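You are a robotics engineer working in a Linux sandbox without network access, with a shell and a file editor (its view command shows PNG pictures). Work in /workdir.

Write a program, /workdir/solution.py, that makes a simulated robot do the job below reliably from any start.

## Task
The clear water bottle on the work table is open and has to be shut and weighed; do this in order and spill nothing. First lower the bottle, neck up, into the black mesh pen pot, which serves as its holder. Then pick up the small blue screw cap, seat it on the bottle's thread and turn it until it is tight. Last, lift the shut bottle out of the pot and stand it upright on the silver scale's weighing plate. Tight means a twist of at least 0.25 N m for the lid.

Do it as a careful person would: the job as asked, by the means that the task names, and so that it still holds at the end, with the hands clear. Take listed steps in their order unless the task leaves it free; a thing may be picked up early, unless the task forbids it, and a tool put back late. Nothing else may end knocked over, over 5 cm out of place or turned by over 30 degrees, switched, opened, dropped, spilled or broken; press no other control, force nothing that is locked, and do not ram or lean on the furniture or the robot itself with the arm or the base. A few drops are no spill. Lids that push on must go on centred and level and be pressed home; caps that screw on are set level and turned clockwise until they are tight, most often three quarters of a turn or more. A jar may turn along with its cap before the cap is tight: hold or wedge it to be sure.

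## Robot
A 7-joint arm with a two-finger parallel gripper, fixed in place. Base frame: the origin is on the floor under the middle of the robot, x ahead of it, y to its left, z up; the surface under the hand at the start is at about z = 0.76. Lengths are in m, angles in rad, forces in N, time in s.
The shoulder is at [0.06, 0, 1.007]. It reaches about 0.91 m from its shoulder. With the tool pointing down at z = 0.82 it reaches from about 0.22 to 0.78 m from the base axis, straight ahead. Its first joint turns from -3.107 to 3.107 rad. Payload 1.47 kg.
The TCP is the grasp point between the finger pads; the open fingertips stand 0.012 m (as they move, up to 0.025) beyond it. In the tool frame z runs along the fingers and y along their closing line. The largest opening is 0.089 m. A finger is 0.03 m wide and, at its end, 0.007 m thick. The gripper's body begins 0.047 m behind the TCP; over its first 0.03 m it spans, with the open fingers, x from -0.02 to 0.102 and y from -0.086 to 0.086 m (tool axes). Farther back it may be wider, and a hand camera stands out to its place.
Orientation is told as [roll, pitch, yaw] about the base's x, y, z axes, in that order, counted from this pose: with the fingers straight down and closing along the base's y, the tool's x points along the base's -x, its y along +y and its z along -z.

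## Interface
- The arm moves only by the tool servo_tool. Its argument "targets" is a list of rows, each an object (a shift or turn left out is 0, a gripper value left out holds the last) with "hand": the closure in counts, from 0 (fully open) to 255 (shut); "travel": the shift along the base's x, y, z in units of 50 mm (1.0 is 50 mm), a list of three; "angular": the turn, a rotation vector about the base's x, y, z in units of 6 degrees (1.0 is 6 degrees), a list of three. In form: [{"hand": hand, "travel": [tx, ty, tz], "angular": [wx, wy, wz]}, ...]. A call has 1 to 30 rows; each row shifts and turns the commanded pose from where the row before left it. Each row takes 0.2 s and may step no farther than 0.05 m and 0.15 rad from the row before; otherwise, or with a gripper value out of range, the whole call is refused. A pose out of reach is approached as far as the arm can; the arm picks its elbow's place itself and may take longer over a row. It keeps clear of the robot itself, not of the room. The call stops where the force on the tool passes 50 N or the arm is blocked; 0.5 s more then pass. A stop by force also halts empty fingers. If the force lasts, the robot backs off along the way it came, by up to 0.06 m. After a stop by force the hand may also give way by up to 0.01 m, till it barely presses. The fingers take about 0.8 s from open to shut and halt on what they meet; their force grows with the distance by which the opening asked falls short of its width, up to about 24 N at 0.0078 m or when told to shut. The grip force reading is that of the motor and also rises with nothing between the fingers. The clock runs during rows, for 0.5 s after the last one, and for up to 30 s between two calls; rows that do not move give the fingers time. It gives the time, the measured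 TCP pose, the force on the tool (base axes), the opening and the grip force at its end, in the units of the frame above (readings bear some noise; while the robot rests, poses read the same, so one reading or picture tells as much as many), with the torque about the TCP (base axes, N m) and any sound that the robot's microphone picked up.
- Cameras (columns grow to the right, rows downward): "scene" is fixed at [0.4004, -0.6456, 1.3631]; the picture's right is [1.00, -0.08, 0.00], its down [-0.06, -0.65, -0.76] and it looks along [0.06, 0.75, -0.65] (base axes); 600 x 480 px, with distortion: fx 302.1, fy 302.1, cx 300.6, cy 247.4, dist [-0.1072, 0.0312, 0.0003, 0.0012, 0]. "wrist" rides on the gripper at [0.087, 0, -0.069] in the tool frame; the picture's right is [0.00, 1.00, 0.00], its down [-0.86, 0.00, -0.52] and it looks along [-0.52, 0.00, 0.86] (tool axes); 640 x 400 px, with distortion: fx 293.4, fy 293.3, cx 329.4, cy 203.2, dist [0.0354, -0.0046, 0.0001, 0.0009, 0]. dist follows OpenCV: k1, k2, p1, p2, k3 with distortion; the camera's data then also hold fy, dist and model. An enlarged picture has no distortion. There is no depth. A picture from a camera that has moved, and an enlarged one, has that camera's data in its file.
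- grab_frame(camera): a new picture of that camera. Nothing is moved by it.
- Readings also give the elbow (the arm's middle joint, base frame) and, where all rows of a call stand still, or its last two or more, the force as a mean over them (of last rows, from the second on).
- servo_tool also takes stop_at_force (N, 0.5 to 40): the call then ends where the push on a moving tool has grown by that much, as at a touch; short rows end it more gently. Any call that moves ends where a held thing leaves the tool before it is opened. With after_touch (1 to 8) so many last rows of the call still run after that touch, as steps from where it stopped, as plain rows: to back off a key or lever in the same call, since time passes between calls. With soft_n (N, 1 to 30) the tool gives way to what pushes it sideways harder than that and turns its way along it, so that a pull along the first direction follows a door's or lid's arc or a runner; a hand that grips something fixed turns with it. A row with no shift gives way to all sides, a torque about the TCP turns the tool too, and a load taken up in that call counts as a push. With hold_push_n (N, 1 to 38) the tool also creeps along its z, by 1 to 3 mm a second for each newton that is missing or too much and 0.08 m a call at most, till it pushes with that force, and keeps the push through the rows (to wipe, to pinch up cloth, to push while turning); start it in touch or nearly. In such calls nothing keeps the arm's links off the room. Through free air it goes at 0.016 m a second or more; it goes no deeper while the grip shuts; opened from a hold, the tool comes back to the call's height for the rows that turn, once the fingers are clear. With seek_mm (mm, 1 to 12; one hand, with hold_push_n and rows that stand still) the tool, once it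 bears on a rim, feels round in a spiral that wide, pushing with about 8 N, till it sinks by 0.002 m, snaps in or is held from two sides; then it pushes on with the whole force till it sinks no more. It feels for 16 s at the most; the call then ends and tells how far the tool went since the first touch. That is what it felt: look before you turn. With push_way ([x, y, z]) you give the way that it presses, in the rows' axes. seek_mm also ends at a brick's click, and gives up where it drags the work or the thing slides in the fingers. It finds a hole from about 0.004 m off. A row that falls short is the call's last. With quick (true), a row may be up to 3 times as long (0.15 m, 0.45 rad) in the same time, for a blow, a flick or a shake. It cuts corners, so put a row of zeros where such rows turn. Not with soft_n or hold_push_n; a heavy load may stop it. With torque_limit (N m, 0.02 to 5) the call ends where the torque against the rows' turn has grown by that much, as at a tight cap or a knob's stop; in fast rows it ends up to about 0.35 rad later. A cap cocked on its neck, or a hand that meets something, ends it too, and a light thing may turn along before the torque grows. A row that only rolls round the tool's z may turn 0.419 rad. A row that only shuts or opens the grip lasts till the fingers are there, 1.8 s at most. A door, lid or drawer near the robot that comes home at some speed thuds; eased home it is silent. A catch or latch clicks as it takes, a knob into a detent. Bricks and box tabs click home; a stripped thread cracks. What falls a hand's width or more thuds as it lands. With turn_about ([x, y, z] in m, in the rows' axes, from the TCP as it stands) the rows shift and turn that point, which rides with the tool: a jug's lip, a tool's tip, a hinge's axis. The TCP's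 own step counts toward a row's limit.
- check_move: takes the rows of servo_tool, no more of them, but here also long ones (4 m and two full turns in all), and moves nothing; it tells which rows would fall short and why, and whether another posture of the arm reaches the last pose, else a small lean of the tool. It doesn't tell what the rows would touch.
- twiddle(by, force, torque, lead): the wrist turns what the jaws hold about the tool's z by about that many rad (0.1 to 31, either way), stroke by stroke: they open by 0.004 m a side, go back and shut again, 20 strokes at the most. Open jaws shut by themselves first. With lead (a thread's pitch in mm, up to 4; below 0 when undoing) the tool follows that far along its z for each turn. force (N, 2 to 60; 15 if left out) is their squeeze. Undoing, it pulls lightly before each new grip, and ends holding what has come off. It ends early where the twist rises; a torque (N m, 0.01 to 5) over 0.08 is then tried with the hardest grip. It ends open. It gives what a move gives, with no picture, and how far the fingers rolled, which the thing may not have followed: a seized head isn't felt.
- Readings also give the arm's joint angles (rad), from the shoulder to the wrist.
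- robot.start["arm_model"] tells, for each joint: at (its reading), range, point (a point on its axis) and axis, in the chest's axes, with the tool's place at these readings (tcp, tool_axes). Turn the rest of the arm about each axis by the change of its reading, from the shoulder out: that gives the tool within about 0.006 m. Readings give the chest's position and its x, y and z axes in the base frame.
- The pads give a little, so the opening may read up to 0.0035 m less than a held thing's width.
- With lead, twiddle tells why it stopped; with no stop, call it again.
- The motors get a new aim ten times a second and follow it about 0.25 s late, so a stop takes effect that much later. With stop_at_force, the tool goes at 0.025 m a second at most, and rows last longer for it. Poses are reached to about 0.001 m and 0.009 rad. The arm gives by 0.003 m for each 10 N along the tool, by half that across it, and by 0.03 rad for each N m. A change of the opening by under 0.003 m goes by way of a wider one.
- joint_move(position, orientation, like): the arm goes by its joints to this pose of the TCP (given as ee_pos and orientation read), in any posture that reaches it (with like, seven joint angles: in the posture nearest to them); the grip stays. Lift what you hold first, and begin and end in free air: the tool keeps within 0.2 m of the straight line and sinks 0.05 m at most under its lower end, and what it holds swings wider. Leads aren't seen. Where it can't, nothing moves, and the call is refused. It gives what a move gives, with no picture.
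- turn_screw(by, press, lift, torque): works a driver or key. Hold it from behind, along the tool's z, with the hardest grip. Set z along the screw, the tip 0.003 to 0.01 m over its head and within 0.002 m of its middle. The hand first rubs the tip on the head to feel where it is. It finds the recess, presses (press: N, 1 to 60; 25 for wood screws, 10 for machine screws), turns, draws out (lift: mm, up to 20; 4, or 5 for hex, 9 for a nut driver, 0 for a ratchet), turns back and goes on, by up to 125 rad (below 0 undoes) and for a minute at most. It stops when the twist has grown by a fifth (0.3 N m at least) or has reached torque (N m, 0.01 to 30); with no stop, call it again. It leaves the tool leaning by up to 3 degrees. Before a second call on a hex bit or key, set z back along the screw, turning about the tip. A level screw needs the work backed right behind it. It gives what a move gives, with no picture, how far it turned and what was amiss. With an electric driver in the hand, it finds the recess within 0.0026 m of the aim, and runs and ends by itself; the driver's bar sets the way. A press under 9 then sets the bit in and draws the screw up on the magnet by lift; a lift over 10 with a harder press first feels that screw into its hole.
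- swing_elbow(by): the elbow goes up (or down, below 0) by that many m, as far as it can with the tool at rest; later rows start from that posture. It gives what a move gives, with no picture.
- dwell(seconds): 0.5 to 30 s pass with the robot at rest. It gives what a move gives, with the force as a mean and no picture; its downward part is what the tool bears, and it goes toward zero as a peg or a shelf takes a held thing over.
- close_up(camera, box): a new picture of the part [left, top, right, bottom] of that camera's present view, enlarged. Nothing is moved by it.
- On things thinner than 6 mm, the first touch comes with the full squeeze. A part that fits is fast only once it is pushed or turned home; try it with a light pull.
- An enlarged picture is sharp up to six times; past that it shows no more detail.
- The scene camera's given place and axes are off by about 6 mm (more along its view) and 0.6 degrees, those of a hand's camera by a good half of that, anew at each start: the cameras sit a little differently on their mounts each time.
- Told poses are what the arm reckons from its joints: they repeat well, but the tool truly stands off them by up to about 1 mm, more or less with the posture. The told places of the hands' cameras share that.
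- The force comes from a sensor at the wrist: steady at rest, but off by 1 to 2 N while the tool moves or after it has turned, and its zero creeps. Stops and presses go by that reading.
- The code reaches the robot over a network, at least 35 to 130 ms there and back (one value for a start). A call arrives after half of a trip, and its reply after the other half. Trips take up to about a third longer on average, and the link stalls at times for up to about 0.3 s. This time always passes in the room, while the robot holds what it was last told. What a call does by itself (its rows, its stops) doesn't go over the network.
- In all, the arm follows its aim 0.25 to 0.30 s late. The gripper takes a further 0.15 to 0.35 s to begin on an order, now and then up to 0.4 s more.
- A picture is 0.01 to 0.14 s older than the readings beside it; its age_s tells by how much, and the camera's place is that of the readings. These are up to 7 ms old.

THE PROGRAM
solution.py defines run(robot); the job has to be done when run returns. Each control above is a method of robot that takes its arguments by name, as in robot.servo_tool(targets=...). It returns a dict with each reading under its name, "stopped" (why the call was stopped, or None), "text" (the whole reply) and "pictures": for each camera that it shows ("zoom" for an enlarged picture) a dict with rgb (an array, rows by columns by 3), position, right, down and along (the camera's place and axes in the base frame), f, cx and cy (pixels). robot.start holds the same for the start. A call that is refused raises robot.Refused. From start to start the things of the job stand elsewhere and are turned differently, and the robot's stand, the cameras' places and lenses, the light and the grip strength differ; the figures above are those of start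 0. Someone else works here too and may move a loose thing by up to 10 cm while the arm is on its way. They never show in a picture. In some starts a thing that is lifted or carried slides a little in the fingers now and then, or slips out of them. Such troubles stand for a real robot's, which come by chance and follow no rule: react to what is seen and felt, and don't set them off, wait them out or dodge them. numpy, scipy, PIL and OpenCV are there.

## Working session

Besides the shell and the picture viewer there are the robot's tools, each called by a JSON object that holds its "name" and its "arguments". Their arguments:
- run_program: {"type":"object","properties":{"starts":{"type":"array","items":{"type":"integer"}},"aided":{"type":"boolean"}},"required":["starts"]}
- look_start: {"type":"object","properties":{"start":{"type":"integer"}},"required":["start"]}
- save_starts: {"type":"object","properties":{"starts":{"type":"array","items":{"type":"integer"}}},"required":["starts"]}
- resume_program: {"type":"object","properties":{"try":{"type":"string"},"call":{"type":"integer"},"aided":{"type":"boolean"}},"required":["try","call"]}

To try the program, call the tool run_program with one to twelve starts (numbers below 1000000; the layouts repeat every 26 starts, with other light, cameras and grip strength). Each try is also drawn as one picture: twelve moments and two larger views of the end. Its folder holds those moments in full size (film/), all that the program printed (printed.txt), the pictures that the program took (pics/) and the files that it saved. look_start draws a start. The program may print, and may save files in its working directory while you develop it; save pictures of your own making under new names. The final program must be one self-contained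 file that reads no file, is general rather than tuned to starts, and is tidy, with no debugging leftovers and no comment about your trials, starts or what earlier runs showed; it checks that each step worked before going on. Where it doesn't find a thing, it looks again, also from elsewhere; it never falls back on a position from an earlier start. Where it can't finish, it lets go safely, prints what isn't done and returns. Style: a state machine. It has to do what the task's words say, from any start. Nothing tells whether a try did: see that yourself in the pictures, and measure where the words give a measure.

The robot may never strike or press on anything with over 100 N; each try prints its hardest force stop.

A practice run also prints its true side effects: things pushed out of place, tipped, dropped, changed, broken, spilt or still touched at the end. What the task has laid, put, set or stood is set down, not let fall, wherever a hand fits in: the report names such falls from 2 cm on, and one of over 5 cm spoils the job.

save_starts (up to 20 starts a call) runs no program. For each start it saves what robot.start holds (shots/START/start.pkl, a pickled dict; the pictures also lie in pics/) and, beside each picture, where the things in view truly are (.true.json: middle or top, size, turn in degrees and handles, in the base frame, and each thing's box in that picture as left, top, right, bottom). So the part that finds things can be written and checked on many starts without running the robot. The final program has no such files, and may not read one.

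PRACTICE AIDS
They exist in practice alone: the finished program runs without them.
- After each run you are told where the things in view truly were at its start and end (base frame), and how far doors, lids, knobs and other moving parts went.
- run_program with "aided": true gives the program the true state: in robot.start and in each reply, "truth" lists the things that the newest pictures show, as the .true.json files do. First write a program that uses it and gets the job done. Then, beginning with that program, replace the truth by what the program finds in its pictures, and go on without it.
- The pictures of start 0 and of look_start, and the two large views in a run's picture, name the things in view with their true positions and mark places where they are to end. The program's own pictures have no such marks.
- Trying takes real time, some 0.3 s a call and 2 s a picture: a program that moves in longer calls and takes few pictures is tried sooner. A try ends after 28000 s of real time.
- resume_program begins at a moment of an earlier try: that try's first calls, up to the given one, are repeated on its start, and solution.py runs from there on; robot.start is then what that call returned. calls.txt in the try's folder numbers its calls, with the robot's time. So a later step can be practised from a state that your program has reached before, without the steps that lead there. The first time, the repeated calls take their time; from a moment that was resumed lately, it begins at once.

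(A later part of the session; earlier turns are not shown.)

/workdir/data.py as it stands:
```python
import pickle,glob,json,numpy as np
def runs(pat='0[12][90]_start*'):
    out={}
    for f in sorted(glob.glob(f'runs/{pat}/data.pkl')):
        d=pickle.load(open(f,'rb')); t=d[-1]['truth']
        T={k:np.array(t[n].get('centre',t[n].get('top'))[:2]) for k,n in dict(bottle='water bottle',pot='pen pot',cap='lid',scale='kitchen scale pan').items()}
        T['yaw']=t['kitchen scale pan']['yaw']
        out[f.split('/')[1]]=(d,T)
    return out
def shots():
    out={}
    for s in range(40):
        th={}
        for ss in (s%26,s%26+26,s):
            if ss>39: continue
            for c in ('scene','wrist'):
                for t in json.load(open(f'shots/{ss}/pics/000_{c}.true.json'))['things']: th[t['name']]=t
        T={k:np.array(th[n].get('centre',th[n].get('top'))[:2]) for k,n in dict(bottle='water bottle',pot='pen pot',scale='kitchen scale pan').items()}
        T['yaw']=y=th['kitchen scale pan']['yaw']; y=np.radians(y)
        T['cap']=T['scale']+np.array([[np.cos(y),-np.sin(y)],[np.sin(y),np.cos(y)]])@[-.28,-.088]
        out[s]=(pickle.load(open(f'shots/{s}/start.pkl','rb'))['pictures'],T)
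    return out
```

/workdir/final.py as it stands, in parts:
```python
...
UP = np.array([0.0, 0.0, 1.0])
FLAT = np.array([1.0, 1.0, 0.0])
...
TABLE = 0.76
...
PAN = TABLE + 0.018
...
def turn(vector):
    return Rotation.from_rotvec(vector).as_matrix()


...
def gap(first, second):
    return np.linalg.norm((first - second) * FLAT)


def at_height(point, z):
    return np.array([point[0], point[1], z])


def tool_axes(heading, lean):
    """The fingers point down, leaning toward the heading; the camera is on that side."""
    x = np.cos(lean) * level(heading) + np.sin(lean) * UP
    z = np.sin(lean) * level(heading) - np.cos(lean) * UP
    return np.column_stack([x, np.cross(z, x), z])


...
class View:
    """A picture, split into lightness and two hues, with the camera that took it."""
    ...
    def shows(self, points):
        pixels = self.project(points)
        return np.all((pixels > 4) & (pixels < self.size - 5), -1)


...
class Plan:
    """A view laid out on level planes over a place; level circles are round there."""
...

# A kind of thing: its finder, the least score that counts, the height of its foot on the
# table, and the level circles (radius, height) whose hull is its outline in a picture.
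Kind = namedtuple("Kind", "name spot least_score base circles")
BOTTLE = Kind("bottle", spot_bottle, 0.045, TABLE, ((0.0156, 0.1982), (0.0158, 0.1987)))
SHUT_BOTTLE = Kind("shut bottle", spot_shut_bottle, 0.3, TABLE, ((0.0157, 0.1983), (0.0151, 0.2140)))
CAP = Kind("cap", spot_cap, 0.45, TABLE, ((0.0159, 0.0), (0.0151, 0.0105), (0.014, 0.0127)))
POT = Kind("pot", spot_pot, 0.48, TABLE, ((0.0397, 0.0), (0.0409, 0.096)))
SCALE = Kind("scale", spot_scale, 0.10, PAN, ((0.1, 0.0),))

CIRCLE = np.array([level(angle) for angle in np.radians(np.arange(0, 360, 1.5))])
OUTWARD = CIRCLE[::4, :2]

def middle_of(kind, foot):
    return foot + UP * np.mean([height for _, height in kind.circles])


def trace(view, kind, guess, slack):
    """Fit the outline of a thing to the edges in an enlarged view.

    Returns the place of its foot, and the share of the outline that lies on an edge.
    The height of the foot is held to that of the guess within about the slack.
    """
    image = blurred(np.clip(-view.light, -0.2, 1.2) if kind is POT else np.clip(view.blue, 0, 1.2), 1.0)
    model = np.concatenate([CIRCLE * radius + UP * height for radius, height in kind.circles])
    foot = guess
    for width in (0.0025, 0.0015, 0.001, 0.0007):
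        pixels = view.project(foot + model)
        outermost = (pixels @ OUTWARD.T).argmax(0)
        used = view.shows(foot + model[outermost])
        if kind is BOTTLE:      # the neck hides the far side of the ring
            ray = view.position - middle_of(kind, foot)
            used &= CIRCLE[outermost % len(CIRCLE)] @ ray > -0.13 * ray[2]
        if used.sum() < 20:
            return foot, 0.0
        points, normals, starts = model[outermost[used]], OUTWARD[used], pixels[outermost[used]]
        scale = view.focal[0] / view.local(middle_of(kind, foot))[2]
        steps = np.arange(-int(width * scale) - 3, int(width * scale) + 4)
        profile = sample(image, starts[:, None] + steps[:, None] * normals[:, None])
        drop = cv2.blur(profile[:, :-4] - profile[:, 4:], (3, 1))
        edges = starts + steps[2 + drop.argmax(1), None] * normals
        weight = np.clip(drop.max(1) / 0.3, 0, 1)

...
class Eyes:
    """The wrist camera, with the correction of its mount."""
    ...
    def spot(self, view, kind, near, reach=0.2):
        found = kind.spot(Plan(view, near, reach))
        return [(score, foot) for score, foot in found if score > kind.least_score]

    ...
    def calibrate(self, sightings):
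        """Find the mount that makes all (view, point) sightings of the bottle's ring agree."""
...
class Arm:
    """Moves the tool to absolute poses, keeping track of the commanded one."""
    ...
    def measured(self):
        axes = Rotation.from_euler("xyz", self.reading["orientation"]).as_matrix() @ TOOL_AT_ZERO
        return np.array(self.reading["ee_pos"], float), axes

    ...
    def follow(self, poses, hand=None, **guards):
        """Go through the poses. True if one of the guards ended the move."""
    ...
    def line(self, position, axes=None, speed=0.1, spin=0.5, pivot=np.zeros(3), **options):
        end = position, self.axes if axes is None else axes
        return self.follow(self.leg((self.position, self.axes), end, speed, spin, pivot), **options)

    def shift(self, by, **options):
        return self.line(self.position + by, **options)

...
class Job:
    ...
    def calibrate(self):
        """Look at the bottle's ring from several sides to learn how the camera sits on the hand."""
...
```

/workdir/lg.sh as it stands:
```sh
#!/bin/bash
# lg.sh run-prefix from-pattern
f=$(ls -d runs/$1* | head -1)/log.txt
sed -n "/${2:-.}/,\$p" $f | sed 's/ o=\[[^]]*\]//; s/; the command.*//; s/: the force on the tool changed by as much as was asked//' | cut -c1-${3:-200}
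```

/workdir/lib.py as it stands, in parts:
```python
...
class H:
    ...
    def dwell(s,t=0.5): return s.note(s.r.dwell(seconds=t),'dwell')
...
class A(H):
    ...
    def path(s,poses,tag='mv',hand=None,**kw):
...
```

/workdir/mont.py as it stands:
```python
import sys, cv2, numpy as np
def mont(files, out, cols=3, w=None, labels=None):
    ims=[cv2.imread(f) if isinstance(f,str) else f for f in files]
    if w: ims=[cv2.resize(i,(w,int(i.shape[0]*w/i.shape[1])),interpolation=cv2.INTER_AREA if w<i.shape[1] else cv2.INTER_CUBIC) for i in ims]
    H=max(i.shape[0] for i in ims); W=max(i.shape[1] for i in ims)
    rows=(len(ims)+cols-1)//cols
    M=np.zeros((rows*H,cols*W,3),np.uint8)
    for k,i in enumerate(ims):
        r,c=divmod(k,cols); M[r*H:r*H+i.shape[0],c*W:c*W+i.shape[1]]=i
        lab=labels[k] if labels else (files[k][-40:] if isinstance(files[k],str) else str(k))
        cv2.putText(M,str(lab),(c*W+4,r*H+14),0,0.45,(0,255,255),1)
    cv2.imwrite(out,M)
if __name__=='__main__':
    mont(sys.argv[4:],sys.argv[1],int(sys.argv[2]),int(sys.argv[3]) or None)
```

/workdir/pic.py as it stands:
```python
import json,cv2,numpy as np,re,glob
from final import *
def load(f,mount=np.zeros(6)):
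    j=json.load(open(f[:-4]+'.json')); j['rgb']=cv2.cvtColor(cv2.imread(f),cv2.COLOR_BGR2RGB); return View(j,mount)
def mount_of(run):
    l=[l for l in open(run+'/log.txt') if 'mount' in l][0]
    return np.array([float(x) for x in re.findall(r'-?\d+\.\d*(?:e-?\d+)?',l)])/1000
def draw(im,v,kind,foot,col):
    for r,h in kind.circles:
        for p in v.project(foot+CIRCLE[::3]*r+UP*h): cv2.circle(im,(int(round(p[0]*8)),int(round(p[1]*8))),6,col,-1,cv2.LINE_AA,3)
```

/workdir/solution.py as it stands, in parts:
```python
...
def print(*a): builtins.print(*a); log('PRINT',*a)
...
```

```bash
cd /workdir; ./lg.sh 026_start78 'STATE tighten' 170 | head -45; echo ======; ./lg.sh 026_start82 'STATE seat_cap' 170 | head -120
```

```text
STATE tighten
  95 servo n8  t=144 p=[ 0.6332 -0.1107  1.099 ] F=[ 0.3  0.  -0.4] T=[ 0.    0.05 -0.02] w=0.0888 g=0.0
    spot shut bottle 0.780@[ 0.637 -0.107] 0.100@[0.545 0.087]
    trace shut bottle guess [ 0.6365 -0.1073  0.7638] -> [ 0.6372 -0.1075  0.7628] share 1.00
  98 servo n3  t=146 p=[ 0.6373 -0.1072  1.0188] F=[0.3 0.5 0. ] T=[-0.08  0.04  0.  ] w=0.0237 g=0.1
  99 servo n1  t=147 p=[ 0.6373 -0.1072  1.019 ] F=[ 0.4 -0.2 -0.2] T=[0.03 0.07 0.  ] w=0.0237 g=0.0
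  100 dwell n0  t=148 p=[ 0.6373 -0.1072  1.019 ] F=[0.3 0.1 0. ] T=[-0.02  0.05 -0.01] w=0.0237 g=0.0
  101 servo n3 {'stop_at_force': 3.0} t=150 p=[ 0.6378 -0.1075  1.0056] F=[-0.4  0.   0.6] T=[-0.01 -0.01 -0.01] w=0.0237 g=0.2 stopped in row 3
  102 servo n3  t=151 p=[ 0.6379 -0.1076  1.0052] F=[-0.9  0.  10.9] T=[0.   0.01 0.  ] w=0.0237 g=0.2
  103 servo n3  t=153 p=[ 0.6384 -0.1077  1.005 ] F=[-0.8 -0.2 19.6] T=[-0.01  0.1   0.01] w=0.024 g=2.4
      TRUE lid [0.638, -0.109, 0.974] y103.0 t0
  104 servo n2  t=154 p=[ 0.6385 -0.1076  1.0048] F=[-1.2  0.2 25.8] T=[-0.03  0.05  0.  ] w=0.0243 g=2.9
  105 servo n2  t=155 p=[ 0.6379 -0.108   1.0048] F=[-0.5 -0.4 26.9] T=[ 0.03 -0.01  0.01] w=0.0249 g=2.7
      TRUE lid [0.637, -0.109, 0.974] y102.0 t0
  106 servo n2  t=156 p=[ 0.6371 -0.1073  1.0047] F=[ 0.6 -0.4 25.7] T=[-0.02 -0.05  0.  ] w=0.0243 g=2.9
      TRUE bottle [0.636, -0.109, 0.87] y-142.0 t0 ; lid [0.636, -0.109, 0.974] y102.0 t0
  107 dwell n0  t=157 p=[ 0.637  -0.1073  1.0048] F=[ 0.8 -0.2 25.8] T=[-0.05 -0.02  0.  ] w=0.0243 g=3.0
  108 servo n27 {'torque_limit': 0.29} t=163 p=[ 0.6367 -0.1074  1.0048] F=[-0.2 -0.9 27.4] T=[-0.09  0.11  0.  ] w=0.024 g=2.5
      TRUE bottle [0.635, -0.109, 0.87] y-154.0 t0 ; en pot [0.634, -0.11, 0.809] y-62.0 t0 ; lid [0.635, -0.109, 0.974] y78.0 t0
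  109 servo n5  t=165 p=[ 0.6358 -0.1063  1.0123] F=[-0.3  0.1  0.1] T=[ 0.   -0.05  0.  ] w=0.0228 g=0.1 stopped in row 5: the held thing left the tool
  110 servo n2  t=166 p=[ 0.6376 -0.1069  1.0176] F=[0.2 0.1 0. ] T=[-0.01  0.03  0.  ] w=0.0228 g=0.1
  111 servo n2  t=168 p=[ 0.6373 -0.1072  1.0501] F=[ 0.  -0.3  0.3] T=[ 0.05  0.   -0.01] w=0.0888 g=0.0
STATE tighten
  112 servo n3  t=169 p=[ 0.6376 -0.1077  1.0991] F=[-0.2  0.3 -0.3] T=[-0.07 -0.02  0.  ] w=0.0888 g=0.0
    spot shut bottle 0.777@[ 0.633 -0.107] 0.097@[0.549 0.091]
    trace shut bottle guess [ 0.6332 -0.1075  0.7628] -> [ 0.6353 -0.1077  0.7624] share 0.98
  115 servo n3  t=170 p=[ 0.6358 -0.107   1.0188] F=[ 0.6 -0.3 -0.2] T=[0.05 0.06 0.01] w=0.0231 g=0.1
  116 servo n1  t=171 p=[ 0.6359 -0.107   1.0192] F=[ 0.2 -0.6  0.4] T=[0.08 0.03 0.  ] w=0.0231 g=0.0
  117 dwell n0  t=172 p=[ 0.6359 -0.107   1.0192] F=[ 0.1 -0.5  0.4] T=[0.06 0.01 0.  ] w=0.0231 g=0.1
  118 servo n3 {'stop_at_force': 3.0} t=174 p=[ 0.6359 -0.1074  1.0056] F=[-0.2  0.2  1.2] T=[0.   0.05 0.  ] w=0.0231 g=0.1 stopped in row 3
      TRUE lid [0.636, -0.109, 0.974] y78.0 t0
  119 servo n3  t=175 p=[ 0.636  -0.1079  1.0051] F=[-0.4  0.7 11.2] T=[-0.08  0.14  0.  ] w=0.0237 g=0.6
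  120 servo n3  t=177 p=[ 0.6367 -0.1079  1.005 ] F=[-1.3  1.  20.5] T=[-0.1   0.08  0.01] w=0.024 g=1.9
      TRUE bottle [0.636, -0.109, 0.87] y-154.0 t0 ; lid [0.636, -0.11, 0.974] y78.0 t0
  121 servo n2  t=178 p=[ 0.6367 -0.108   1.0048] F=[-0.8  0.5 26. ] T=[-0.1   0.08  0.  ] w=0.0243 g=2.9
      TRUE lid [0.636, -0.109, 0.974] y78.0 t0
  122 servo n2  t=179 p=[ 0.6356 -0.1079  1.0046] F=[ 0.5  0.9 26.1] T=[-0.08  0.04  0.  ] w=0.0243 g=2.9
      TRUE bottle [0.635, -0.109, 0.87] y-154.0 t0 ; lid [0.635, -0.109, 0.974] y78.0 t0
  123 dwell n0  t=180 p=[ 0.6356 -0.1079  1.0046] F=[ 0.4  0.9 26.1] T=[-0.08  0.02 -0.01] w=0.0243 g=3.0
  124 servo n27 {'torque_limit': 0.29} t=186 p=[ 0.6354 -0.1088  1.0048] F=[ 0.7 -1.  26.4] T=[-0.07 -0.04  0.08] w=0.024 g=2.6
      TRUE bottle [0.634, -0.111, 0.87] y-178.0 t0 ; en pot [0.634, -0.11, 0.809] y-63.0 t0 ; lid [0.634, -0.111, 0.974] y52.0 t0
  125 servo n5  t=188 p=[ 0.6347 -0.1077  1.0114] F=[ 0.3 -0.1  0. ] T=[0.02 0.05 0.01] w=0.0228 g=0.1 stopped in row 5: the held thing left the tool
      TRUE bottle [0.635, -0.111, 0.87] y-178.0 t0 ; lid [0.635, -0.111, 0.974] y52.0 t0
  126 servo n2  t=189 p=[ 0.6356 -0.1095  1.0167] F=[-0.2 -0.1  0. ] T=[ 0.02 -0.03  0.  ] w=0.0231 g=0.1
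  127 servo n2  t=190 p=[ 0.6358 -0.1092  1.0503] F=[ 0.  -0.2 -0.2] T=[0.03 0.   0.  ] w=0.0888 g=0.1
======
STATE seat_cap
  59 servo n15  t=75 p=[ 0.699  -0.1683  1.0265] F=[-0.2  0.1 -0.3] T=[ 0.01 -0.04 -0.01] w=0.0312 g=28.3
      TRUE lid [0.7, -0.169, 1.006] y-17.0 t0
    spot bottle 0.087@[ 0.737 -0.136] 0.032@[ 0.673 -0.19 ]
      TRUE lid [0.7, -0.169, 1.005] y-17.0 t0
    trace bottle guess [ 0.7371 -0.1363  0.7634] -> [ 0.7355 -0.138   0.7636] share 1.00
    trace cap guess [ 0.7004 -0.167   0.9967] -> [ 0.7008 -0.1674  0.9975] share 0.97
  64 servo n26  t=81 p=[ 0.7335 -0.1395  1.0033] F=[-0.1 -0.1 -0.3] T=[ 0.02 -0.03  0.  ] w=0.0312 g=28.0
      TRUE bottle [0.734, -0.14, 0.87] y149.0 t0 ; lid [0.734, -0.14, 0.982] y-17.0 t0
  65 servo n2 {'stop_at_force': 3.0} t=83 p=[ 0.7334 -0.1393  0.9979] F=[-0.3  0.3  0.6] T=[-0.05  0.03 -0.01] w=0.0312 g=27.6 stopped in row 2
      TRUE bottle [0.734, -0.139, 0.87] y148.0 t0 ; lid [0.734, -0.139, 0.977] y-17.0 t0
  66 servo n3  t=84 p=[ 0.7332 -0.1392  0.9978] F=[-1.   0.4  8.8] T=[0.03 0.23 0.  ] w=0.0312 g=28.0
  67 servo n2  t=85 p=[ 0.7332 -0.1392  0.9977] F=[-1.4  0.3 14.2] T=[0.07 0.25 0.03] w=0.0312 g=27.9
  68 servo n23  t=90 p=[ 0.7331 -0.1374  0.9961] F=[-0.9 -0.3 13. ] T=[-0.25  0.46  0.01] w=0.0312 g=28.0
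      TRUE bottle [0.734, -0.14, 0.87] y148.0 t0 ; en pot [0.732, -0.139, 0.809] y144.0 t0 ; lid [0.734, -0.14, 0.976] y-120.0 t1
  69 servo n6  t=92 p=[ 0.7332 -0.1353  1.0023] F=[-0.3  0.1 -4.4] T=[-0.05  0.    0.  ] w=0.0312 g=27.5
      TRUE bottle [0.734, -0.136, 0.877] y147.0 t1 ; en pot [0.733, -0.139, 0.809] y144.0 t0 ; lid [0.734, -0.138, 0.982] y-120.0 t1
  70 dwell n0  t=93 p=[ 0.7331 -0.1361  1.0033] F=[-0.5  0.  -4.4] T=[-0.03 -0.04  0.  ] w=0.0312 g=28.1
      TRUE bottle [0.734, -0.137, 0.877] y147.0 t1 ; lid [0.734, -0.138, 0.983] y-120.0 t1
  71 servo n2 {'stop_at_force': 3.0} t=94 p=[ 0.7337 -0.1359  0.9967] F=[ 0.1 -0.1 -0.4] T=[-0.01  0.08  0.01] w=0.0312 g=28.1 stopped in row 2
      TRUE bottle [0.735, -0.137, 0.871] y147.0 t1 ; en pot [0.733, -0.138, 0.809] y144.0 t0 ; lid [0.734, -0.138, 0.976] y-120.0 t1
  72 servo n1  t=96 p=[ 0.7337 -0.1359  0.9967] F=[ 0.1 -0.1  0.1] T=[0.02 0.02 0.01] w=0.0432 g=0.1
      TRUE bottle [0.736, -0.136, 0.87] y147.0 t0 ; lid [0.736, -0.136, 0.976] y-120.0 t0
STATE run_down
  73 servo n18  t=100 p=[ 0.7331 -0.1391  0.998 ] F=[ 0.2 -0.1  0. ] T=[0.02 0.04 0.02] w=0.0432 g=0.0
  74 servo n1  t=101 p=[ 0.7335 -0.1394  0.9977] F=[0.  0.3 0.2] T=[0.   0.02 0.  ] w=0.0317 g=28.1
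      TRUE bottle [0.736, -0.136, 0.871] y147.0 t0 ; lid [0.737, -0.137, 0.976] y-120.0 t1
  75 servo n3  t=102 p=[ 0.7332 -0.1389  0.9976] F=[-1.8  1.1  8.3] T=[0.05 0.2  0.02] w=0.0317 g=27.8
      TRUE en pot [0.733, -0.139, 0.809] y144.0 t0 ; lid [0.737, -0.137, 0.976] y-120.0 t0
  76 servo n2  t=104 p=[ 0.7327 -0.1388  0.9974] F=[-2.6  1.  14.3] T=[0.12 0.3  0.01] w=0.0317 g=27.7
      TRUE bottle [0.736, -0.136, 0.87] y147.0 t0 ; lid [0.736, -0.137, 0.976] y-120.0 t0
  77 servo n23 {'torque_limit': 0.09} t=112 p=[ 0.7335 -0.1363  0.9965] F=[-0.8  1.  12.7] T=[-0.07  0.21  0.03] w=0.0317 g=27.5
      TRUE bottle [0.737, -0.139, 0.871] y145.0 t1 ; lid [0.736, -0.142, 0.975] y137.0 t2
  78 servo n4  t=114 p=[ 0.7328 -0.1357  0.9968] F=[ 0.  -0.3 -0.2] T=[-0.02 -0.04  0.01] w=0.0317 g=28.3
      TRUE bottle [0.735, -0.139, 0.871] y145.0 t1 ; lid [0.735, -0.141, 0.975] y137.0 t2
  79 servo n1  t=116 p=[ 0.7331 -0.1359  0.9973] F=[-0.2 -0.1  0.3] T=[ 0.02 -0.02  0.01] w=0.0432 g=0.1
      TRUE bottle [0.735, -0.136, 0.87] y145.0 t0 ; lid [0.735, -0.136, 0.975] y137.0 t0
  80 servo n18  t=120 p=[ 0.7336 -0.1389  0.9978] F=[ 0.1 -0.2 -0.3] T=[0.03 0.01 0.01] w=0.0432 g=0.1
  81 servo n1  t=121 p=[ 0.7329 -0.1397  0.9978] F=[ 0.1  0.6 -0.4] T=[ 0.03 -0.12  0.01] w=0.0312 g=27.8
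      TRUE bottle [0.736, -0.137, 0.871] y145.0 t1 ; lid [0.736, -0.138, 0.975] y137.0 t1
  82 servo n3  t=122 p=[ 0.7333 -0.1387  0.9979] F=[-1.8  1.3  8.9] T=[0.09 0.19 0.03] w=0.0312 g=27.6
      TRUE bottle [0.736, -0.136, 0.871] y145.0 t0 ; lid [0.736, -0.137, 0.975] y137.0 t0
  83 servo n2  t=123 p=[ 0.7333 -0.1384  0.9978] F=[-2.7  1.  13.2] T=[0.19 0.35 0.02] w=0.0312 g=27.8
      TRUE bottle [0.736, -0.136, 0.87] y145.0 t0 ; en pot [0.734, -0.139, 0.809] y144.0 t0
  84 servo n23 {'torque_limit': 0.09} t=127 p=[ 0.7331 -0.1367  0.9972] F=[-0.4 -0.1  0.3] T=[-0.02  0.06 -0.01] w=0.0312 g=27.8 stopped in row 13: the torque grew by the
      TRUE bottle [0.737, -0.138, 0.871] y140.0 t0 ; en pot [0.734, -0.139, 0.809] y143.0 t0 ; lid [0.737, -0.138, 0.974] y87.0 t0
  85 servo n2  t=128 p=[ 0.7332 -0.1379  0.9973] F=[-0.6  0.5  0.1] T=[0.07 0.   0.01] w=0.0312 g=27.7
      TRUE bottle [0.737, -0.139, 0.871] y141.0 t1 ; lid [0.737, -0.14, 0.974] y88.0 t0
  86 servo n1  t=130 p=[ 0.7332 -0.1379  0.9972] F=[-0.1  0.2 -0.3] T=[-0.01 -0.02  0.  ] w=0.0432 g=0.1
      TRUE bottle [0.737, -0.138, 0.87] y141.0 t0 ; lid [0.737, -0.138, 0.974] y88.0 t0
  87 servo n1  t=131 p=[ 0.7332 -0.1379  0.9972] F=[-0.1  0.2 -0.4] T=[-0.02 -0.03  0.  ] w=0.0544 g=0.0
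  88 servo n5  t=132 p=[ 0.733  -0.1378  1.0466] F=[-0.4 -0.1  0. ] T=[ 0.02 -0.05  0.  ] w=0.0544 g=0.0
  89 servo n2  t=134 p=[ 0.733  -0.1378  1.0467] F=[-0.3  0.1  0. ] T=[ 0.   -0.05  0.  ] w=0.0888 g=0.1
STATE tighten
  90 servo n2  t=135 p=[ 0.7098 -0.1324  1.0972] F=[-0.2 -0.1  0.2] T=[ 0.02 -0.02  0.  ] w=0.0888 g=0.0
    spot shut bottle 0.794@[ 0.737 -0.136] 0.000@[ 0.683 -0.2  ]
    trace shut bottle guess [ 0.7375 -0.136   0.7636] -> [ 0.7379 -0.1366  0.7627] share 0.92
  93 servo n3  t=137 p=[ 0.7492 -0.137   1.0202] F=[-0.1  0.2 -0.1] T=[-0.01 -0.01  0.  ] w=0.0232 g=0.1
  94 servo n1  t=137 p=[ 0.7492 -0.137   1.0206] F=[ 0.  -0.1 -0.1] T=[0.02 0.   0.  ] w=0.0232 g=0.0
  95 dwell n0  t=138 p=[ 0.7492 -0.137   1.0206] F=[-0.1  0.   0. ] T=[ 0.   -0.02  0.  ] w=0.0232 g=0.0
  96 servo n3 {'stop_at_force': 3.0} t=140 p=[ 0.749  -0.1365  1.0063] F=[ 0.  -0.3  0.5] T=[0.05 0.04 0.02] w=0.0232 g=0.1 stopped in row 3
  97 servo n3  t=141 p=[ 0.7485 -0.1365  1.0059] F=[ 0.2 -0.4  9.4] T=[0.03 0.1  0.01] w=0.0232 g=0.4
  98 servo n3  t=142 p=[ 0.7488 -0.1368  1.0058] F=[-0.5  0.1 18. ] T=[ 0.02  0.15 -0.01] w=0.0237 g=1.9
  99 servo n2  t=144 p=[ 0.7489 -0.1366  1.0055] F=[ 0.   0.  24.5] T=[-0.01  0.3   0.03] w=0.024 g=2.5
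      TRUE lid [0.737, -0.138, 0.974] y87.0 t0
  100 servo n2  t=144 p=[ 0.7487 -0.1369  1.0055] F=[ 0.4  0.2 25.5] T=[ 0.    0.31 -0.05] w=0.0243 g=2.4
      TRUE lid [0.737, -0.138, 0.974] y88.0 t0
  101 dwell n0  t=146 p=[ 0.7487 -0.1369  1.0055] F=[ 0.3  0.1 25.4] T=[ 0.02  0.31 -0.02] w=0.0243 g=2.9
  102 servo n27 {'torque_limit': 0.29} t=152 p=[ 0.7471 -0.142   1.0053] F=[-0.2 -0.4 26. ] T=[0.04 0.21 0.1 ] w=0.024 g=2.5
      TRUE bottle [0.736, -0.138, 0.87] y129.0 t0 ; en pot [0.734, -0.139, 0.809] y142.0 t0 ; lid [0.736, -0.138, 0.974] y62.0 t0
  103 servo n5  t=153 p=[ 0.7474 -0.1412  1.0107] F=[-0.1  0.5 -0.3] T=[-0.07 -0.04 -0.01] w=0.0227 g=0.0 stopped in row 5: the held thing left the tool
  104 servo n2  t=154 p=[ 0.7466 -0.1422  1.0177] F=[-0.3  0.1 -0.3] T=[-0.02 -0.06  0.  ] w=0.0227 g=0.1
  105 servo n2  t=156 p=[ 0.7468 -0.142   1.0392] F=[ 0.2  0.1 -0.2] T=[-0.01  0.02  0.  ] w=0.0883 g=0.1 out of reach, approached as far as the arm can: row 2 (row 2: th
STATE tighten
  106 servo n3  t=157 p=[ 0.7101 -0.1312  1.0845] F=[-0.6  0.2  0.4] T=[-0.03 -0.08  0.01] w=0.0883 g=0.0
  107 servo n2  t=158 p=[ 0.7119 -0.1314  1.0959] F=[-0.5  0.2 -0.4] T=[-0.03 -0.1   0.01] w=0.0883 g=0.0
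    spot shut bottle 0.788@[ 0.736 -0.137] 0.000@[0.842 0.049]
    trace shut bottle guess [ 0.7359 -0.1366  0.7627] -> [ 0.7371 -0.1371  0.7622] share 0.93
  110 servo n3  t=160 p=[ 0.7484 -0.1368  1.0211] F=[ 0.   0.1 -0.1] T=[-0.02 -0.02  0.  ] w=0.0227 g=0.0
  111 servo n1  t=161 p=[ 0.7484 -0.1368  1.0209] F=[ 0.1  0.3 -0.3] T=[-0.04  0.    0.  ] w=0.0227 g=0.1
  112 dwell n0  t=162 p=[ 0.7484 -0.1368  1.021 ] F=[ 0.   0.3 -0.2] T=[-0.03 -0.01  0.  ] w=0.0227 g=0.1
  113 servo n3 {'stop_at_force': 3.0} t=164 p=[ 0.7476 -0.1371  1.006 ] F=[-0.7 -0.2 -0.2] T=[ 0.03 -0.05  0.01] w=0.0232 g=0.0 stopped in row 3
  114 servo n3  t=165 p=[ 0.7476 -0.1371  1.0056] F=[-0.8  0.3  9.2] T=[-0.02  0.08  0.  ] w=0.0232 g=0.2
      TRUE lid [0.737, -0.138, 0.974] y62.0 t0
  115 servo n3  t=166 p=[ 0.7485 -0.1371  1.0055] F=[-1.9  0.7 17.6] T=[-0.02  0.17 -0.01] w=0.024 g=1.5
      TRUE bottle [0.737, -0.138, 0.87] y129.0 t0 ; lid [0.738, -0.138, 0.974] y62.0 t0
  116 servo n2  t=167 p=[ 0.7478 -0.1368  1.0051] F=[-1.  -0.1 24. ] T=[0.05 0.18 0.01] w=0.0248 g=2.8
      TRUE bottle [0.737, -0.138, 0.87] y128.0 t0 ; lid [0.737, -0.139, 0.974] y62.0 t0
  117 servo n2  t=168 p=[ 0.7476 -0.1371  1.005 ] F=[-0.3  0.  25.4] T=[0.   0.25 0.  ] w=0.0248 g=2.9
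      TRUE bottle [0.736, -0.138, 0.87] y128.0 t0 ; lid [0.736, -0.139, 0.974] y62.0 t0
  118 dwell n0  t=169 p=[ 0.7476 -0.1371  1.005 ] F=[-0.6  0.  25.3] T=[0.   0.21 0.01] w=0.0248 g=2.8
  119 servo n27 {'torque_limit': 0.29} t=175 p=[ 0.7472 -0.1428  1.0048] F=[ 0.6 -0.1 26.2] T=[0.11 0.28 0.  ] w=0.0248 g=2.8
      TRUE bottle [0.738, -0.139, 0.87] y103.0 t0 ; en pot [0.734, -0.139, 0.809] y141.0 t0 ; lid [0.737, -0.139, 0.974] y37.0 t0
  120 servo n5  t=177 p=[ 0.7482 -0.1435  1.0162] F=[0.1 0.5 0. ] T=[-0.07  0.01  0.  ] w=0.0227 g=0.0 stopped in row 5: the held thing left the tool
      TRUE lid [0.738, -0.139, 0.974] y37.0 t0
  121 servo n2  t=178 p=[ 0.7474 -0.1426  1.0168] F=[ 0.2  0.  -0.1] T=[ 0.01  0.05 -0.01] w=0.0227 g=0.1
  122 servo n2  t=180 p=[ 0.7463 -0.1428  1.0413] F=[0.5 0.4 0.2] T=[-0.05  0.08 -0.02] w=0.0888 g=0.0 out of reach, approached as far as the arm can: row 2 (row 2: the a
STATE tighten
  123 servo n3  t=181 p=[ 0.7094 -0.1317  1.0864] F=[0.  0.1 0.2] T=[-0.01  0.   -0.01] w=0.0888 g=0.0
  124 servo n2  t=182 p=[ 0.7108 -0.1316  1.0957] F=[ 0.4  0.5 -0.2] T=[-0.08  0.06 -0.03] w=0.0888 g=0.1
    spot shut bottle 0.793@[ 0.739 -0.137] 0.000@[ 0.675 -0.203]
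    trace shut bottle guess [ 0.7391 -0.1371  0.7622] -> [ 0.736  -0.1368  0.7526] share 0.67
  127 servo n3  t=183 p=[ 0.7461 -0.1364  1.0122] F=[0.3 0.  0.5] T=[0.   0.05 0.  ] w=0.0232 g=0.0
  128 servo n1  t=184 p=[ 0.7461 -0.1366  1.011 ] F=[ 0.3  0.  -0.2] T=[0.   0.05 0.  ] w=0.0232 g=0.0
  129 dwell n0  t=185 p=[ 0.746  -0.1366  1.0111] F=[0.3 0.2 0. ] T=[-0.03  0.05 -0.01] w=0.0232 g=0.0
  130 servo n3 {'stop_at_force': 3.0} t=186 p=[ 0.746  -0.1363  1.0061] F=[-0.1 -0.1  0.9] T=[0.01 0.03 0.  ] w=0.0232 g=0.2 stopped in row 2
PRINT tighten: the fingertips did not find the top of the cap
STATE recover
  131 servo n1  t=188 p=[ 0.7467 -0.1369  1.0061] F=[-0.1 -0.2  0.2] T=[ 0.03 -0.02  0.  ] w=0.0541 g=0.0
  132 servo n5  t=189 p=[ 0.746  -0.1364  1.044 ] F=[-0.3 -0.1 -0.2] T=[ 0.01 -0.04  0.  ] w=0.0541 g=0.1 out of reach, approached as far as the arm can: row 4 (row 4: th
  133 servo n2  t=191 p=[ 0.7458 -0.1365  1.0442] F=[ 0.  -0.1 -0.1] T=[0.01 0.   0.  ] w=0.0888 g=0.1
  134 servo n2  t=192 p=[ 0.7447 -0.1366  1.0465] F=[ 0.  -0.1 -0.5] T=[0.02 0.   0.01] w=0.0888 g=0.0 out of reach, approached as far as the arm can: row 1 (row 1: the a
STATE tighten
  135 servo n2  t=193 p=[ 0.7075 -0.1308  1.053 ] F=[0.  0.  0.1] T=[0.   0.01 0.  ] w=0.0888 g=0.0
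  136 servo n2  t=194 p=[ 0.7099 -0.1316  1.0853] F=[-0.1 -0.2 -0.1] T=[ 0.03 -0.01  0.  ] w=0.0888 g=0.1
    spot shut bottle 0.796@[ 0.736 -0.137] 0.000@[0.668 0.015]
    trace shut bottle guess [ 0.736  -0.1368  0.7526] -> [ 0.7354 -0.1365  0.7504] share 0.65
  139 servo n3  t=196 p=[ 0.746  -0.1363  1.0086] F=[-0.2  0.   0. ] T=[ 0.01 -0.03  0.  ] w=0.0232 g=0.1
  140 servo n1  t=197 p=[ 0.7459 -0.1363  1.0086] F=[-0.2 -0.1  0.2] T=[ 0.02 -0.02  0.01] w=0.0232 g=0.0
  141 dwell n0  t=198 p=[ 0.7459 -0.1363  1.0086] F=[-0.4 -0.2  0.3] T=[ 0.04 -0.05  0.  ] w=0.0232 g=0.1
```

```bash
cd /workdir && ls runs/026_start82/pics | grep zoom.png | tr '\n' ' '; ls runs/026_start85/pics | grep zoom.png | tr '\n' ' '; grep -n "trace shut" runs/026_start8[25]/log.txt | cut -c1-160; Z=($(ls runs/026_start82/pics/*zoom.png | tail -6)); Y=($(ls runs/026_start85/pics/*zoom.png | tail -6)); python mont.py v/a2.png 3 500 ${Z[0]} ${Z[2]} ${Z[3]} ${Y[0]} ${Y[3]} ${Y[5]}
```

```text
009_zoom.png 012_zoom.png 015_zoom.png 019_zoom.png 022_zoom.png 025_zoom.png 029_zoom.png 041_zoom.png 051_zoom.png 054_zoom.png 059_zoom.png 066_zoom.png 072_zoom.png 074_zoom.png 111_zoom.png 130_zoom.png 150_zoom.png 163_zoom.png 176_zoom.png 179_zoom.png 192_zoom.png 009_zoom.png 012_zoom.png 016_zoom.png 020_zoom.png 023_zoom.png 026_zoom.png 030_zoom.png 042_zoom.png 054_zoom.png 058_zoom.png 062_zoom.png 069_zoom.png 075_zoom.png 077_zoom.png 105_zoom.png 119_zoom.png 137_zoom.png 154_zoom.png 172_zoom.png 190_zoom.png runs/026_start82/log.txt:144:    trace shut bottle guess [ 0.7375 -0.136   0.7636] -> [ 0.7379 -0.1366  0.7627] share 0.92
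runs/026_start82/log.txt:165:    trace shut bottle guess [ 0.7359 -0.1366  0.7627] -> [ 0.7371 -0.1371  0.7622] share 0.93
runs/026_start82/log.txt:189:    trace shut bottle guess [ 0.7391 -0.1371  0.7622] -> [ 0.736  -0.1368  0.7526] share 0.67
runs/026_start82/log.txt:204:    trace shut bottle guess [ 0.736  -0.1368  0.7526] -> [ 0.7354 -0.1365  0.7504] share 0.65
runs/026_start82/log.txt:219:    trace shut bottle guess [ 0.7354 -0.1365  0.7504] -> [ 0.7389 -0.1379  0.7624] share 0.92
runs/026_start82/log.txt:222:    trace shut bottle guess [ 0.7414 -0.1345  0.7504] -> [ 0.7419 -0.1331  0.7439] share 0.58
runs/026_start82/log.txt:239:    trace shut bottle guess [ 0.7339 -0.1371  0.7439] -> [ 0.7332 -0.1363  0.7461] share 0.68
runs/026_start85/log.txt:132:    trace shut bottle guess [0.0832 0.6716 0.764 ] -> [0.0827 0.6707 0.7578] share 0.60
runs/026_start85/log.txt:149:    trace shut bottle guess [0.0827 0.6707 0.7578] -> [0.0832 0.6725 0.7628] share 0.92
runs/026_start85/log.txt:170:    trace shut bottle guess [0.0832 0.6725 0.7628] -> [0.0841 0.6724 0.763 ] share 0.93
runs/026_start85/log.txt:192:    trace shut bottle guess [0.0841 0.6724 0.763 ] -> [0.0841 0.6728 0.7631] share 0.90
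runs/026_start85/log.txt:215:    trace shut bottle guess [0.0861 0.6728 0.7631] -> [0.0858 0.6723 0.7627] share 0.92
runs/026_start85/log.txt:236:    trace shut bottle guess [0.0838 0.6723 0.7627] -> [0.0854 0.673  0.7628] share 0.92
```

View /workdir/v/a2.png

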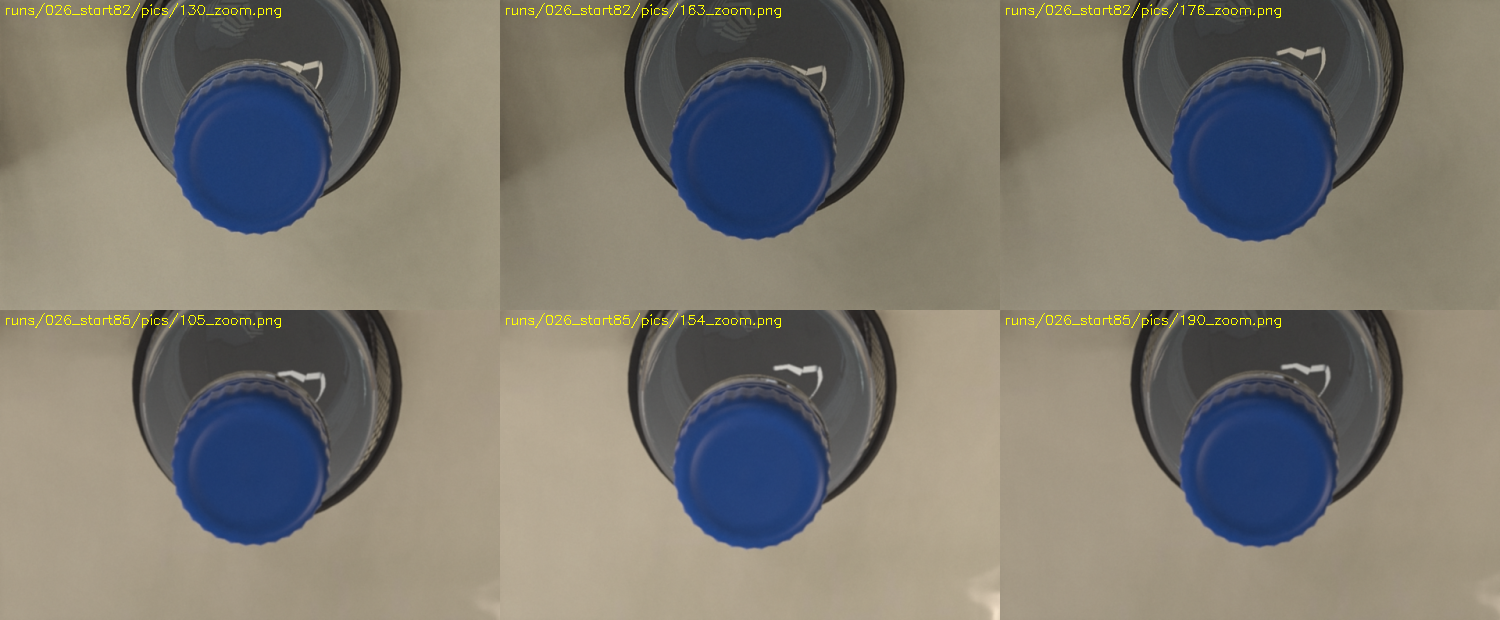

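```bash
cd /workdir && cat final.py > solution.py && cat >> solution.py <<'E'
def show(t,r):
    tr={x['name']:x for x in r.get('truth',[])}
    y=[tr[k]['yaw'] for k in('lid','water bottle','pen pot') if k in tr]
    print(t,r['contact_force'],r['torque'][2],(r['stopped'] or '')[8:40],*y,(y[0]-y[1])%360 if len(y)>1 else '')
def run(robot):
    robot.servo_tool(targets=[{'travel':[0,0,0.022/4/0.05]}]*4)
    A=Arm(robot); A.reading=robot.dwell(seconds=0.5); A.position,A.axes=A.measured()
    R=tool_axes(0.0,0); p=np.array([0.637,-0.1075,1.0057])
    g=np.array([-0.004,0.001,-0.035]); b=np.array([0,-0.02,0.])
    for name,bend,first,hold in (('nobend',0,0,2),('bend',1,0,2),('bend+first',1,0.004,2),('nobend nohold',0,0,0),('bend along',1,0.012,0)):
        try: A.line(p+0.006*UP,A.axes)
        except Setback: A.line(p+0.006*UP,A.axes)
        A.line(p+0.006*UP,R)
        P=lambda l,a:(p+l*g,turn(l*bend*b)@turn(-a*UP)@R)
        A.line(*P(.6,0),speed=0.04); f=A.reading['contact_force'][2]
        poses=([P(.6,first)] if first else [])+[P(l,first*(1+(k if name=='bend along' else 0))) for k,l in enumerate((.7,.8,.9,1))]; poses+=[poses[-1]]*hold
        a0=first*(4 if name=='bend along' else 1)
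        poses+=[P(1,a0+k*0.028) for k in range(1,13)]
        A.follow(poses,torque_limit=0.27); show(f'{name} n={len(poses)} f={f}',A.reading)
    A.position,A.axes=A.measured()
    try: A.shift(0.02*UP)
    except Setback: pass
E
```

```text
(no output)
```

{"name": "resume_program", "arguments": {"try": "026_start78", "call": 107, "aided": true}}

```text
start 78: the program ran to its end; ended at 198 s after 24 calls; force stops 0; side effects: none; picture: runs/027_start78/film.png
truly, at the start (base frame, m): water bottle middle [0.528, 0.033, 0.866], turned -120.0 degrees; pen pot middle [0.628, -0.111, 0.809], turned -57.0 degrees; kitchen scale pan top [0.343, -0.38, 0.778], turned -90.0 degrees
truly, at the end (base frame, m): water bottle middle [0.642, -0.107, 0.87], turned -160.0 degrees; pen pot middle [0.638, -0.108, 0.809], turned -67.0 degrees; kitchen scale pan top [0.343, -0.38, 0.778], turned -90.0 degrees; lid middle [0.642, -0.107, 0.974], turned 69.0 degrees; kraft box right lid flap middle [0.634, 0.087, 0.827], turned to 77.0 degrees (shut 90.0, open 0.0); kraft box right lip tab middle [0.588, 0.092, 0.821], turned to 90.0 degrees (shut 90.0, open 0.0); kraft box right side wall middle [0.635, 0.094, 0.801], turned to 90.0 degrees (shut 90.0, open 0.0); kraft box right back flap middle [0.675, 0.096, 0.802], turned to 94.0 degrees (shut 90.0, open 0.0); kraft box lid middle [0.634, 0.18, 0.843], turned to 90.6 degrees (shut 90.0, open 0.0); kraft box lid lip middle [0.572, 0.18, 0.824], turned to 79.0 degrees (shut 90.0, open 0.0); kraft box back wall middle [0.692, 0.18, 0.802], turned to 90.1 degrees (shut 90.0, open 0.0); kraft box front wall middle [0.578, 0.18, 0.801], turned to 90.5 degrees (shut 90.0, open 0.0); kraft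 box left lid flap middle [0.634, 0.272, 0.827], turned to 77.0 degrees (shut 90.0, open 0.0)
truly, parts that move: kraft box right lid flap turns from 90 (shut) to 0 (open) degrees: 77 at the start, 77 to 77 on the way, 77 at the end; kraft box lid turns from 90 (shut) to 0 (open) degrees: 90.6 at the start, 90.6 to 90.6 on the way, 90.6 at the end; kraft box lid lip turns from 90 (shut) to 0 (open) degrees: 79 at the start, 79 to 79 on the way, 79 at the end; kraft box right side wall turns from 90 (shut) to 0 (open) degrees: 90 at the start, 90 to 90 on the way, 90 at the end; kraft box front wall turns from 90 (shut) to 0 (open) degrees: 90.5 at the start, 90.5 to 90.5 on the way, 90.5 at the end; kraft box left lid flap turns from 90 (shut) to 0 (open) degrees: 77 at the start, 77 to 77 on the way, 77 at the end; kitchen scale tare button slides from 0 (shut) to 2 (open) mm: -0 at the start, -0 to -0 on the way, -0 at the end; kraft box right lip tab turns from 90 (shut) to 0 (open) degrees: 90 at the start, 90 to 90 on the way, 90 at the end
nobend n=18 f=24.2 [-0.7, 0.3, 2.9] 0.0 in row 14: the torque grew by th 92.0 -145.0 -61.0 237.0
bend n=18 f=26.2 [-3.1, 0.2, 43.1] 0.3  75.0 -155.0 -63.0 230.0
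bend+first n=19 f=24.8 [-1.3, 0.2, 3.6] 0.01 in row 10: the torque grew by th 74.0 -156.0 -64.0 230.0
nobend nohold n=16 f=27.1 [-1.4, 0.4, 3.3] 0.02 in row 7: the torque grew by the 73.0 -156.0 -64.0 229.0
bend along n=17 f=27.1 [-1.4, 0.8, 2.7] 0.01 in row 8: the torque grew by the 69.0 -160.0 -67.0 229.0
```

```bash
cd /workdir && python - <<'E'
s=open('final.py').read()
def rep(a,b):
    global s
    assert s.count(a)==1,(s.count(a),a)
    s=s.replace(a,b)
a=s.index('# A kind of thing'); b=s.index('CIRCLE = ')
s=s[:a]+'''# A kind of thing: its finder, the least score that counts, the height of its foot on the
# table, the level circles (radius, height) whose hull is its outline in a picture, and the
# side on which that outline is clear (1: toward the camera, -1: away from it, 0: all round).
Kind = namedtuple("Kind", "name spot least_score base circles side")
BOTTLE = Kind("bottle", spot_bottle, 0.045, TABLE, ((0.0156, 0.1982), (0.0158, 0.1987)), 1)
SHUT_BOTTLE = Kind("shut bottle", spot_shut_bottle, 0.3, TABLE, ((0.0157, 0.1983), (0.0151, 0.2135)), -1)
CAP = Kind("cap", spot_cap, 0.45, TABLE, ((0.0159, 0.0), (0.0151, 0.0105)), 0)
POT = Kind("pot", spot_pot, 0.48, TABLE, ((0.0397, 0.0), (0.0409, 0.096)), -1)
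SCALE = Kind("scale", spot_scale, 0.10, PAN, ((0.1, 0.0),), 0)

'''+s[b:]
rep('''        used = view.shows(foot + model[outermost])
        if kind is BOTTLE:      # the neck hides the far side of the ring
            ray = view.position - middle_of(kind, foot)
            used &= CIRCLE[outermost % len(CIRCLE)] @ ray > -0.13 * ray[2]
''','''        ray = view.position - middle_of(kind, foot)
        clear = kind.side * CIRCLE[outermost % len(CIRCLE)] @ ray > -0.13 * ray[2]
        used = clear & view.shows(foot + model[outermost])
''')
rep("if kind is POT else","if kind.name == POT.name else")
open('final.py','w').write(s)
E
cat > t9.py <<'E'
from data import *
from pic import *
np.set_printoptions(precision=2,suppress=True,linewidth=170)
V=[];P=[]
for n,(d,T) in runs().items():
    S=[]
    for e in d:
        if e['tag']=='ring':
            g=BOTTLE.spot(Plan(View(e['pic']),at_height(T['bottle'],TABLE),.2)); z=View(e['zoom'])
            f,s=trace(z,BOTTLE,g[0][1],.004); S.append((z,middle_of(BOTTLE,f)))
    E=Eyes(None); E.calibrate(S)
    b=np.mean([trace(z,BOTTLE,p-UP*.1985,.004)[0] for z,p in S],0)-at_height(T['bottle'],TABLE); b[2]=0
    V.append([(View(e['zoom'],E.mount),at_height(T['cap'],TABLE)+b) for e in d if e['tag']=='cap'])
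    P+=[(View(e['zoom'],E.mount),at_height(T['pot'],TABLE)+b) for e in d if e['tag']=='pot']
def ev(K,W,slack):
    r=[trace(v,K,t+[.001,-.001,0],slack) for v,t in W]
    e=np.array([f-t for (f,s),(v,t) in zip(r,W)])*1000
    u=np.array([(v.position-t)*FLAT/gap(v.position,t) for v,t in W])
    rad=(e*u).sum(1); sd=np.cross(u,e)[:,2]
    return f'to-cam {rad.mean():.2f}±{rad.std():.2f} side {sd.mean():.2f}±{sd.std():.2f} z {e[:,2].mean():.2f}±{e[:,2].std():.2f} sh {np.min([s for f,s in r]):.2f}'
for c in [((0.0159,0),(0.0151,0.0105)),((0.0158,0),(0.0150,0.0105)),((0.0158,0),(0.0151,0.0095)),((0.0159,0),(0.0151,0.009))]:
    for sl in (.004,.0005):
        print(c,sl,*[ev(CAP._replace(circles=c),[v[k] for v in V],sl) for k in (0,1)],sep=' | ')
for side in (0,-1):
    for sl in (.004,.0005):
        for c in (POT.circles,((0.0397, 0.0), (0.0407, 0.096))):
            print('pot',side,sl,c,ev(POT._replace(side=side,circles=c),P,sl))
E
python t9.py
```

```text
((0.0159, 0), (0.0151, 0.0105)) | 0.004 | to-cam -0.22±0.91 side -0.32±0.64 z -1.14±0.59 sh 0.87 | to-cam -0.16±0.43 side -0.44±0.68 z -0.55±0.57 sh 0.92
((0.0159, 0), (0.0151, 0.0105)) | 0.0005 | to-cam 0.03±0.88 side -0.31±0.63 z -0.13±0.08 sh 0.88 | to-cam 0.01±0.44 side -0.43±0.68 z -0.17±0.22 sh 0.93
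((0.0158, 0), (0.015, 0.0105)) | 0.004 | to-cam 0.25±0.92 side -0.32±0.64 z 0.76±0.67 sh 0.87 | to-cam 0.33±0.44 side -0.43±0.68 z 0.50±0.55 sh 0.92
((0.0158, 0), (0.015, 0.0105)) | 0.0005 | to-cam 0.08±0.87 side -0.32±0.64 z 0.11±0.08 sh 0.87 | to-cam 0.19±0.44 side -0.44±0.69 z 0.21±0.23 sh 0.92
((0.0158, 0), (0.0151, 0.0095)) | 0.004 | to-cam 0.45±0.91 side -0.33±0.64 z 1.93±0.75 sh 0.87 | to-cam 0.88±0.47 side -0.43±0.68 z 2.10±0.67 sh 0.93
((0.0158, 0), (0.0151, 0.0095)) | 0.0005 | to-cam 0.05±0.87 side -0.32±0.64 z 0.26±0.09 sh 0.87 | to-cam 0.25±0.43 side -0.44±0.69 z 0.66±0.13 sh 0.77
((0.0159, 0), (0.0151, 0.009)) | 0.004 | to-cam 0.35±0.88 side -0.33±0.64 z 2.09±0.73 sh 0.88 | to-cam 0.95±0.50 side -0.43±0.68 z 2.67±0.70 sh 0.92
((0.0159, 0), (0.0151, 0.009)) | 0.0005 | to-cam -0.08±0.86 side -0.33±0.65 z 0.27±0.09 sh 0.87 | to-cam 0.10±0.44 side -0.44±0.69 z 0.72±0.11 sh 0.72
pot 0 0.004 ((0.0397, 0.0), (0.0409, 0.096)) to-cam 1.08±0.97 side -0.09±0.33 z 0.48±0.76 sh 0.65
pot 0 0.004 ((0.0397, 0.0), (0.0407, 0.096)) to-cam 1.27±0.97 side -0.11±0.33 z 1.55±0.74 sh 0.70
pot 0 0.0005 ((0.0397, 0.0), (0.0409, 0.096)) to-cam 0.98±0.91 side -0.09±0.34 z 0.16±0.19 sh 0.65
pot 0 0.0005 ((0.0397, 0.0), (0.0407, 0.096)) to-cam 0.94±0.92 side -0.10±0.34 z 0.41±0.23 sh 0.50
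pot -1 0.004 ((0.0397, 0.0), (0.0409, 0.096)) to-cam 0.79±0.90 side -0.08±0.34 z -0.09±0.59 sh 0.96
pot -1 0.004 ((0.0397, 0.0), (0.0407, 0.096)) to-cam 1.13±0.94 side -0.10±0.32 z 1.26±0.62 sh 0.96
pot -1 0.0005 ((0.0397, 0.0), (0.0409, 0.096)) to-cam 0.80±0.86 side -0.08±0.34 z -0.01±0.08 sh 0.91
pot -1 0.0005 ((0.0397, 0.0), (0.0407, 0.096)) to-cam 0.76±0.87 side -0.10±0.34 z 0.22±0.10 sh 0.64
```

```bash
cd /workdir && python - <<'E'
from pic import *
np.set_printoptions(precision=4,suppress=True)
ims=[]
for R,n,p in (('runs/026_start82','050',(0.732,-0.139)),('runs/026_start85','053',(0.084,0.667)),('runs/023_start78','056',(0.63,-0.109))):
    import os
    fs=sorted(glob.glob(R+'/pics/*wrist.png')); f=[x for x in fs if int(os.path.basename(x)[:3])>=int(n)][0]
    v=load(f,mount_of(R)); near=np.array([*p,TABLE])
    print(f,POT.spot(Plan(v,near,.2)))
    print(trace(v,POT,near,.0007))
    im=cv2.imread(f); ims.append(im.copy()); draw(im,v,POT,near,(0,0,255)); ims.append(im)
from mont import mont
mont(ims,'v/a2.png',2)
E
```

```text
runs/026_start82/pics/050_wrist.png [(np.float32(0.31802684), array([ 0.736, -0.139,  0.76 ])), (np.float32(0.22941446), array([ 0.746, -0.011,  0.76 ])), (np.float32(0.19036421), array([ 0.788, -0.009,  0.76 ]))]
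(array([ 0.7326, -0.1377,  0.76  ]), np.float64(0.72))
runs/026_start85/pics/053_wrist.png [(np.float32(0.3842824), array([0.086, 0.669, 0.76 ])), (np.float32(0.20577697), array([-0.042,  0.707,  0.76 ])), (np.float32(0.2026375), array([-0.046,  0.743,  0.76 ]))]
(array([0.0842, 0.6697, 0.76  ]), np.float64(0.35714285714285715))
runs/023_start78/pics/057_wrist.png [(np.float32(0.32060048), array([ 0.638, -0.111,  0.76 ])), (np.float32(0.15047002), array([ 0.596, -0.113,  0.76 ])), (np.float32(0.14817914), array([0.624, 0.089, 0.76 ]))]
(array([ 0.6286, -0.1082,  0.7599]), np.float64(0.48717948717948717))
```

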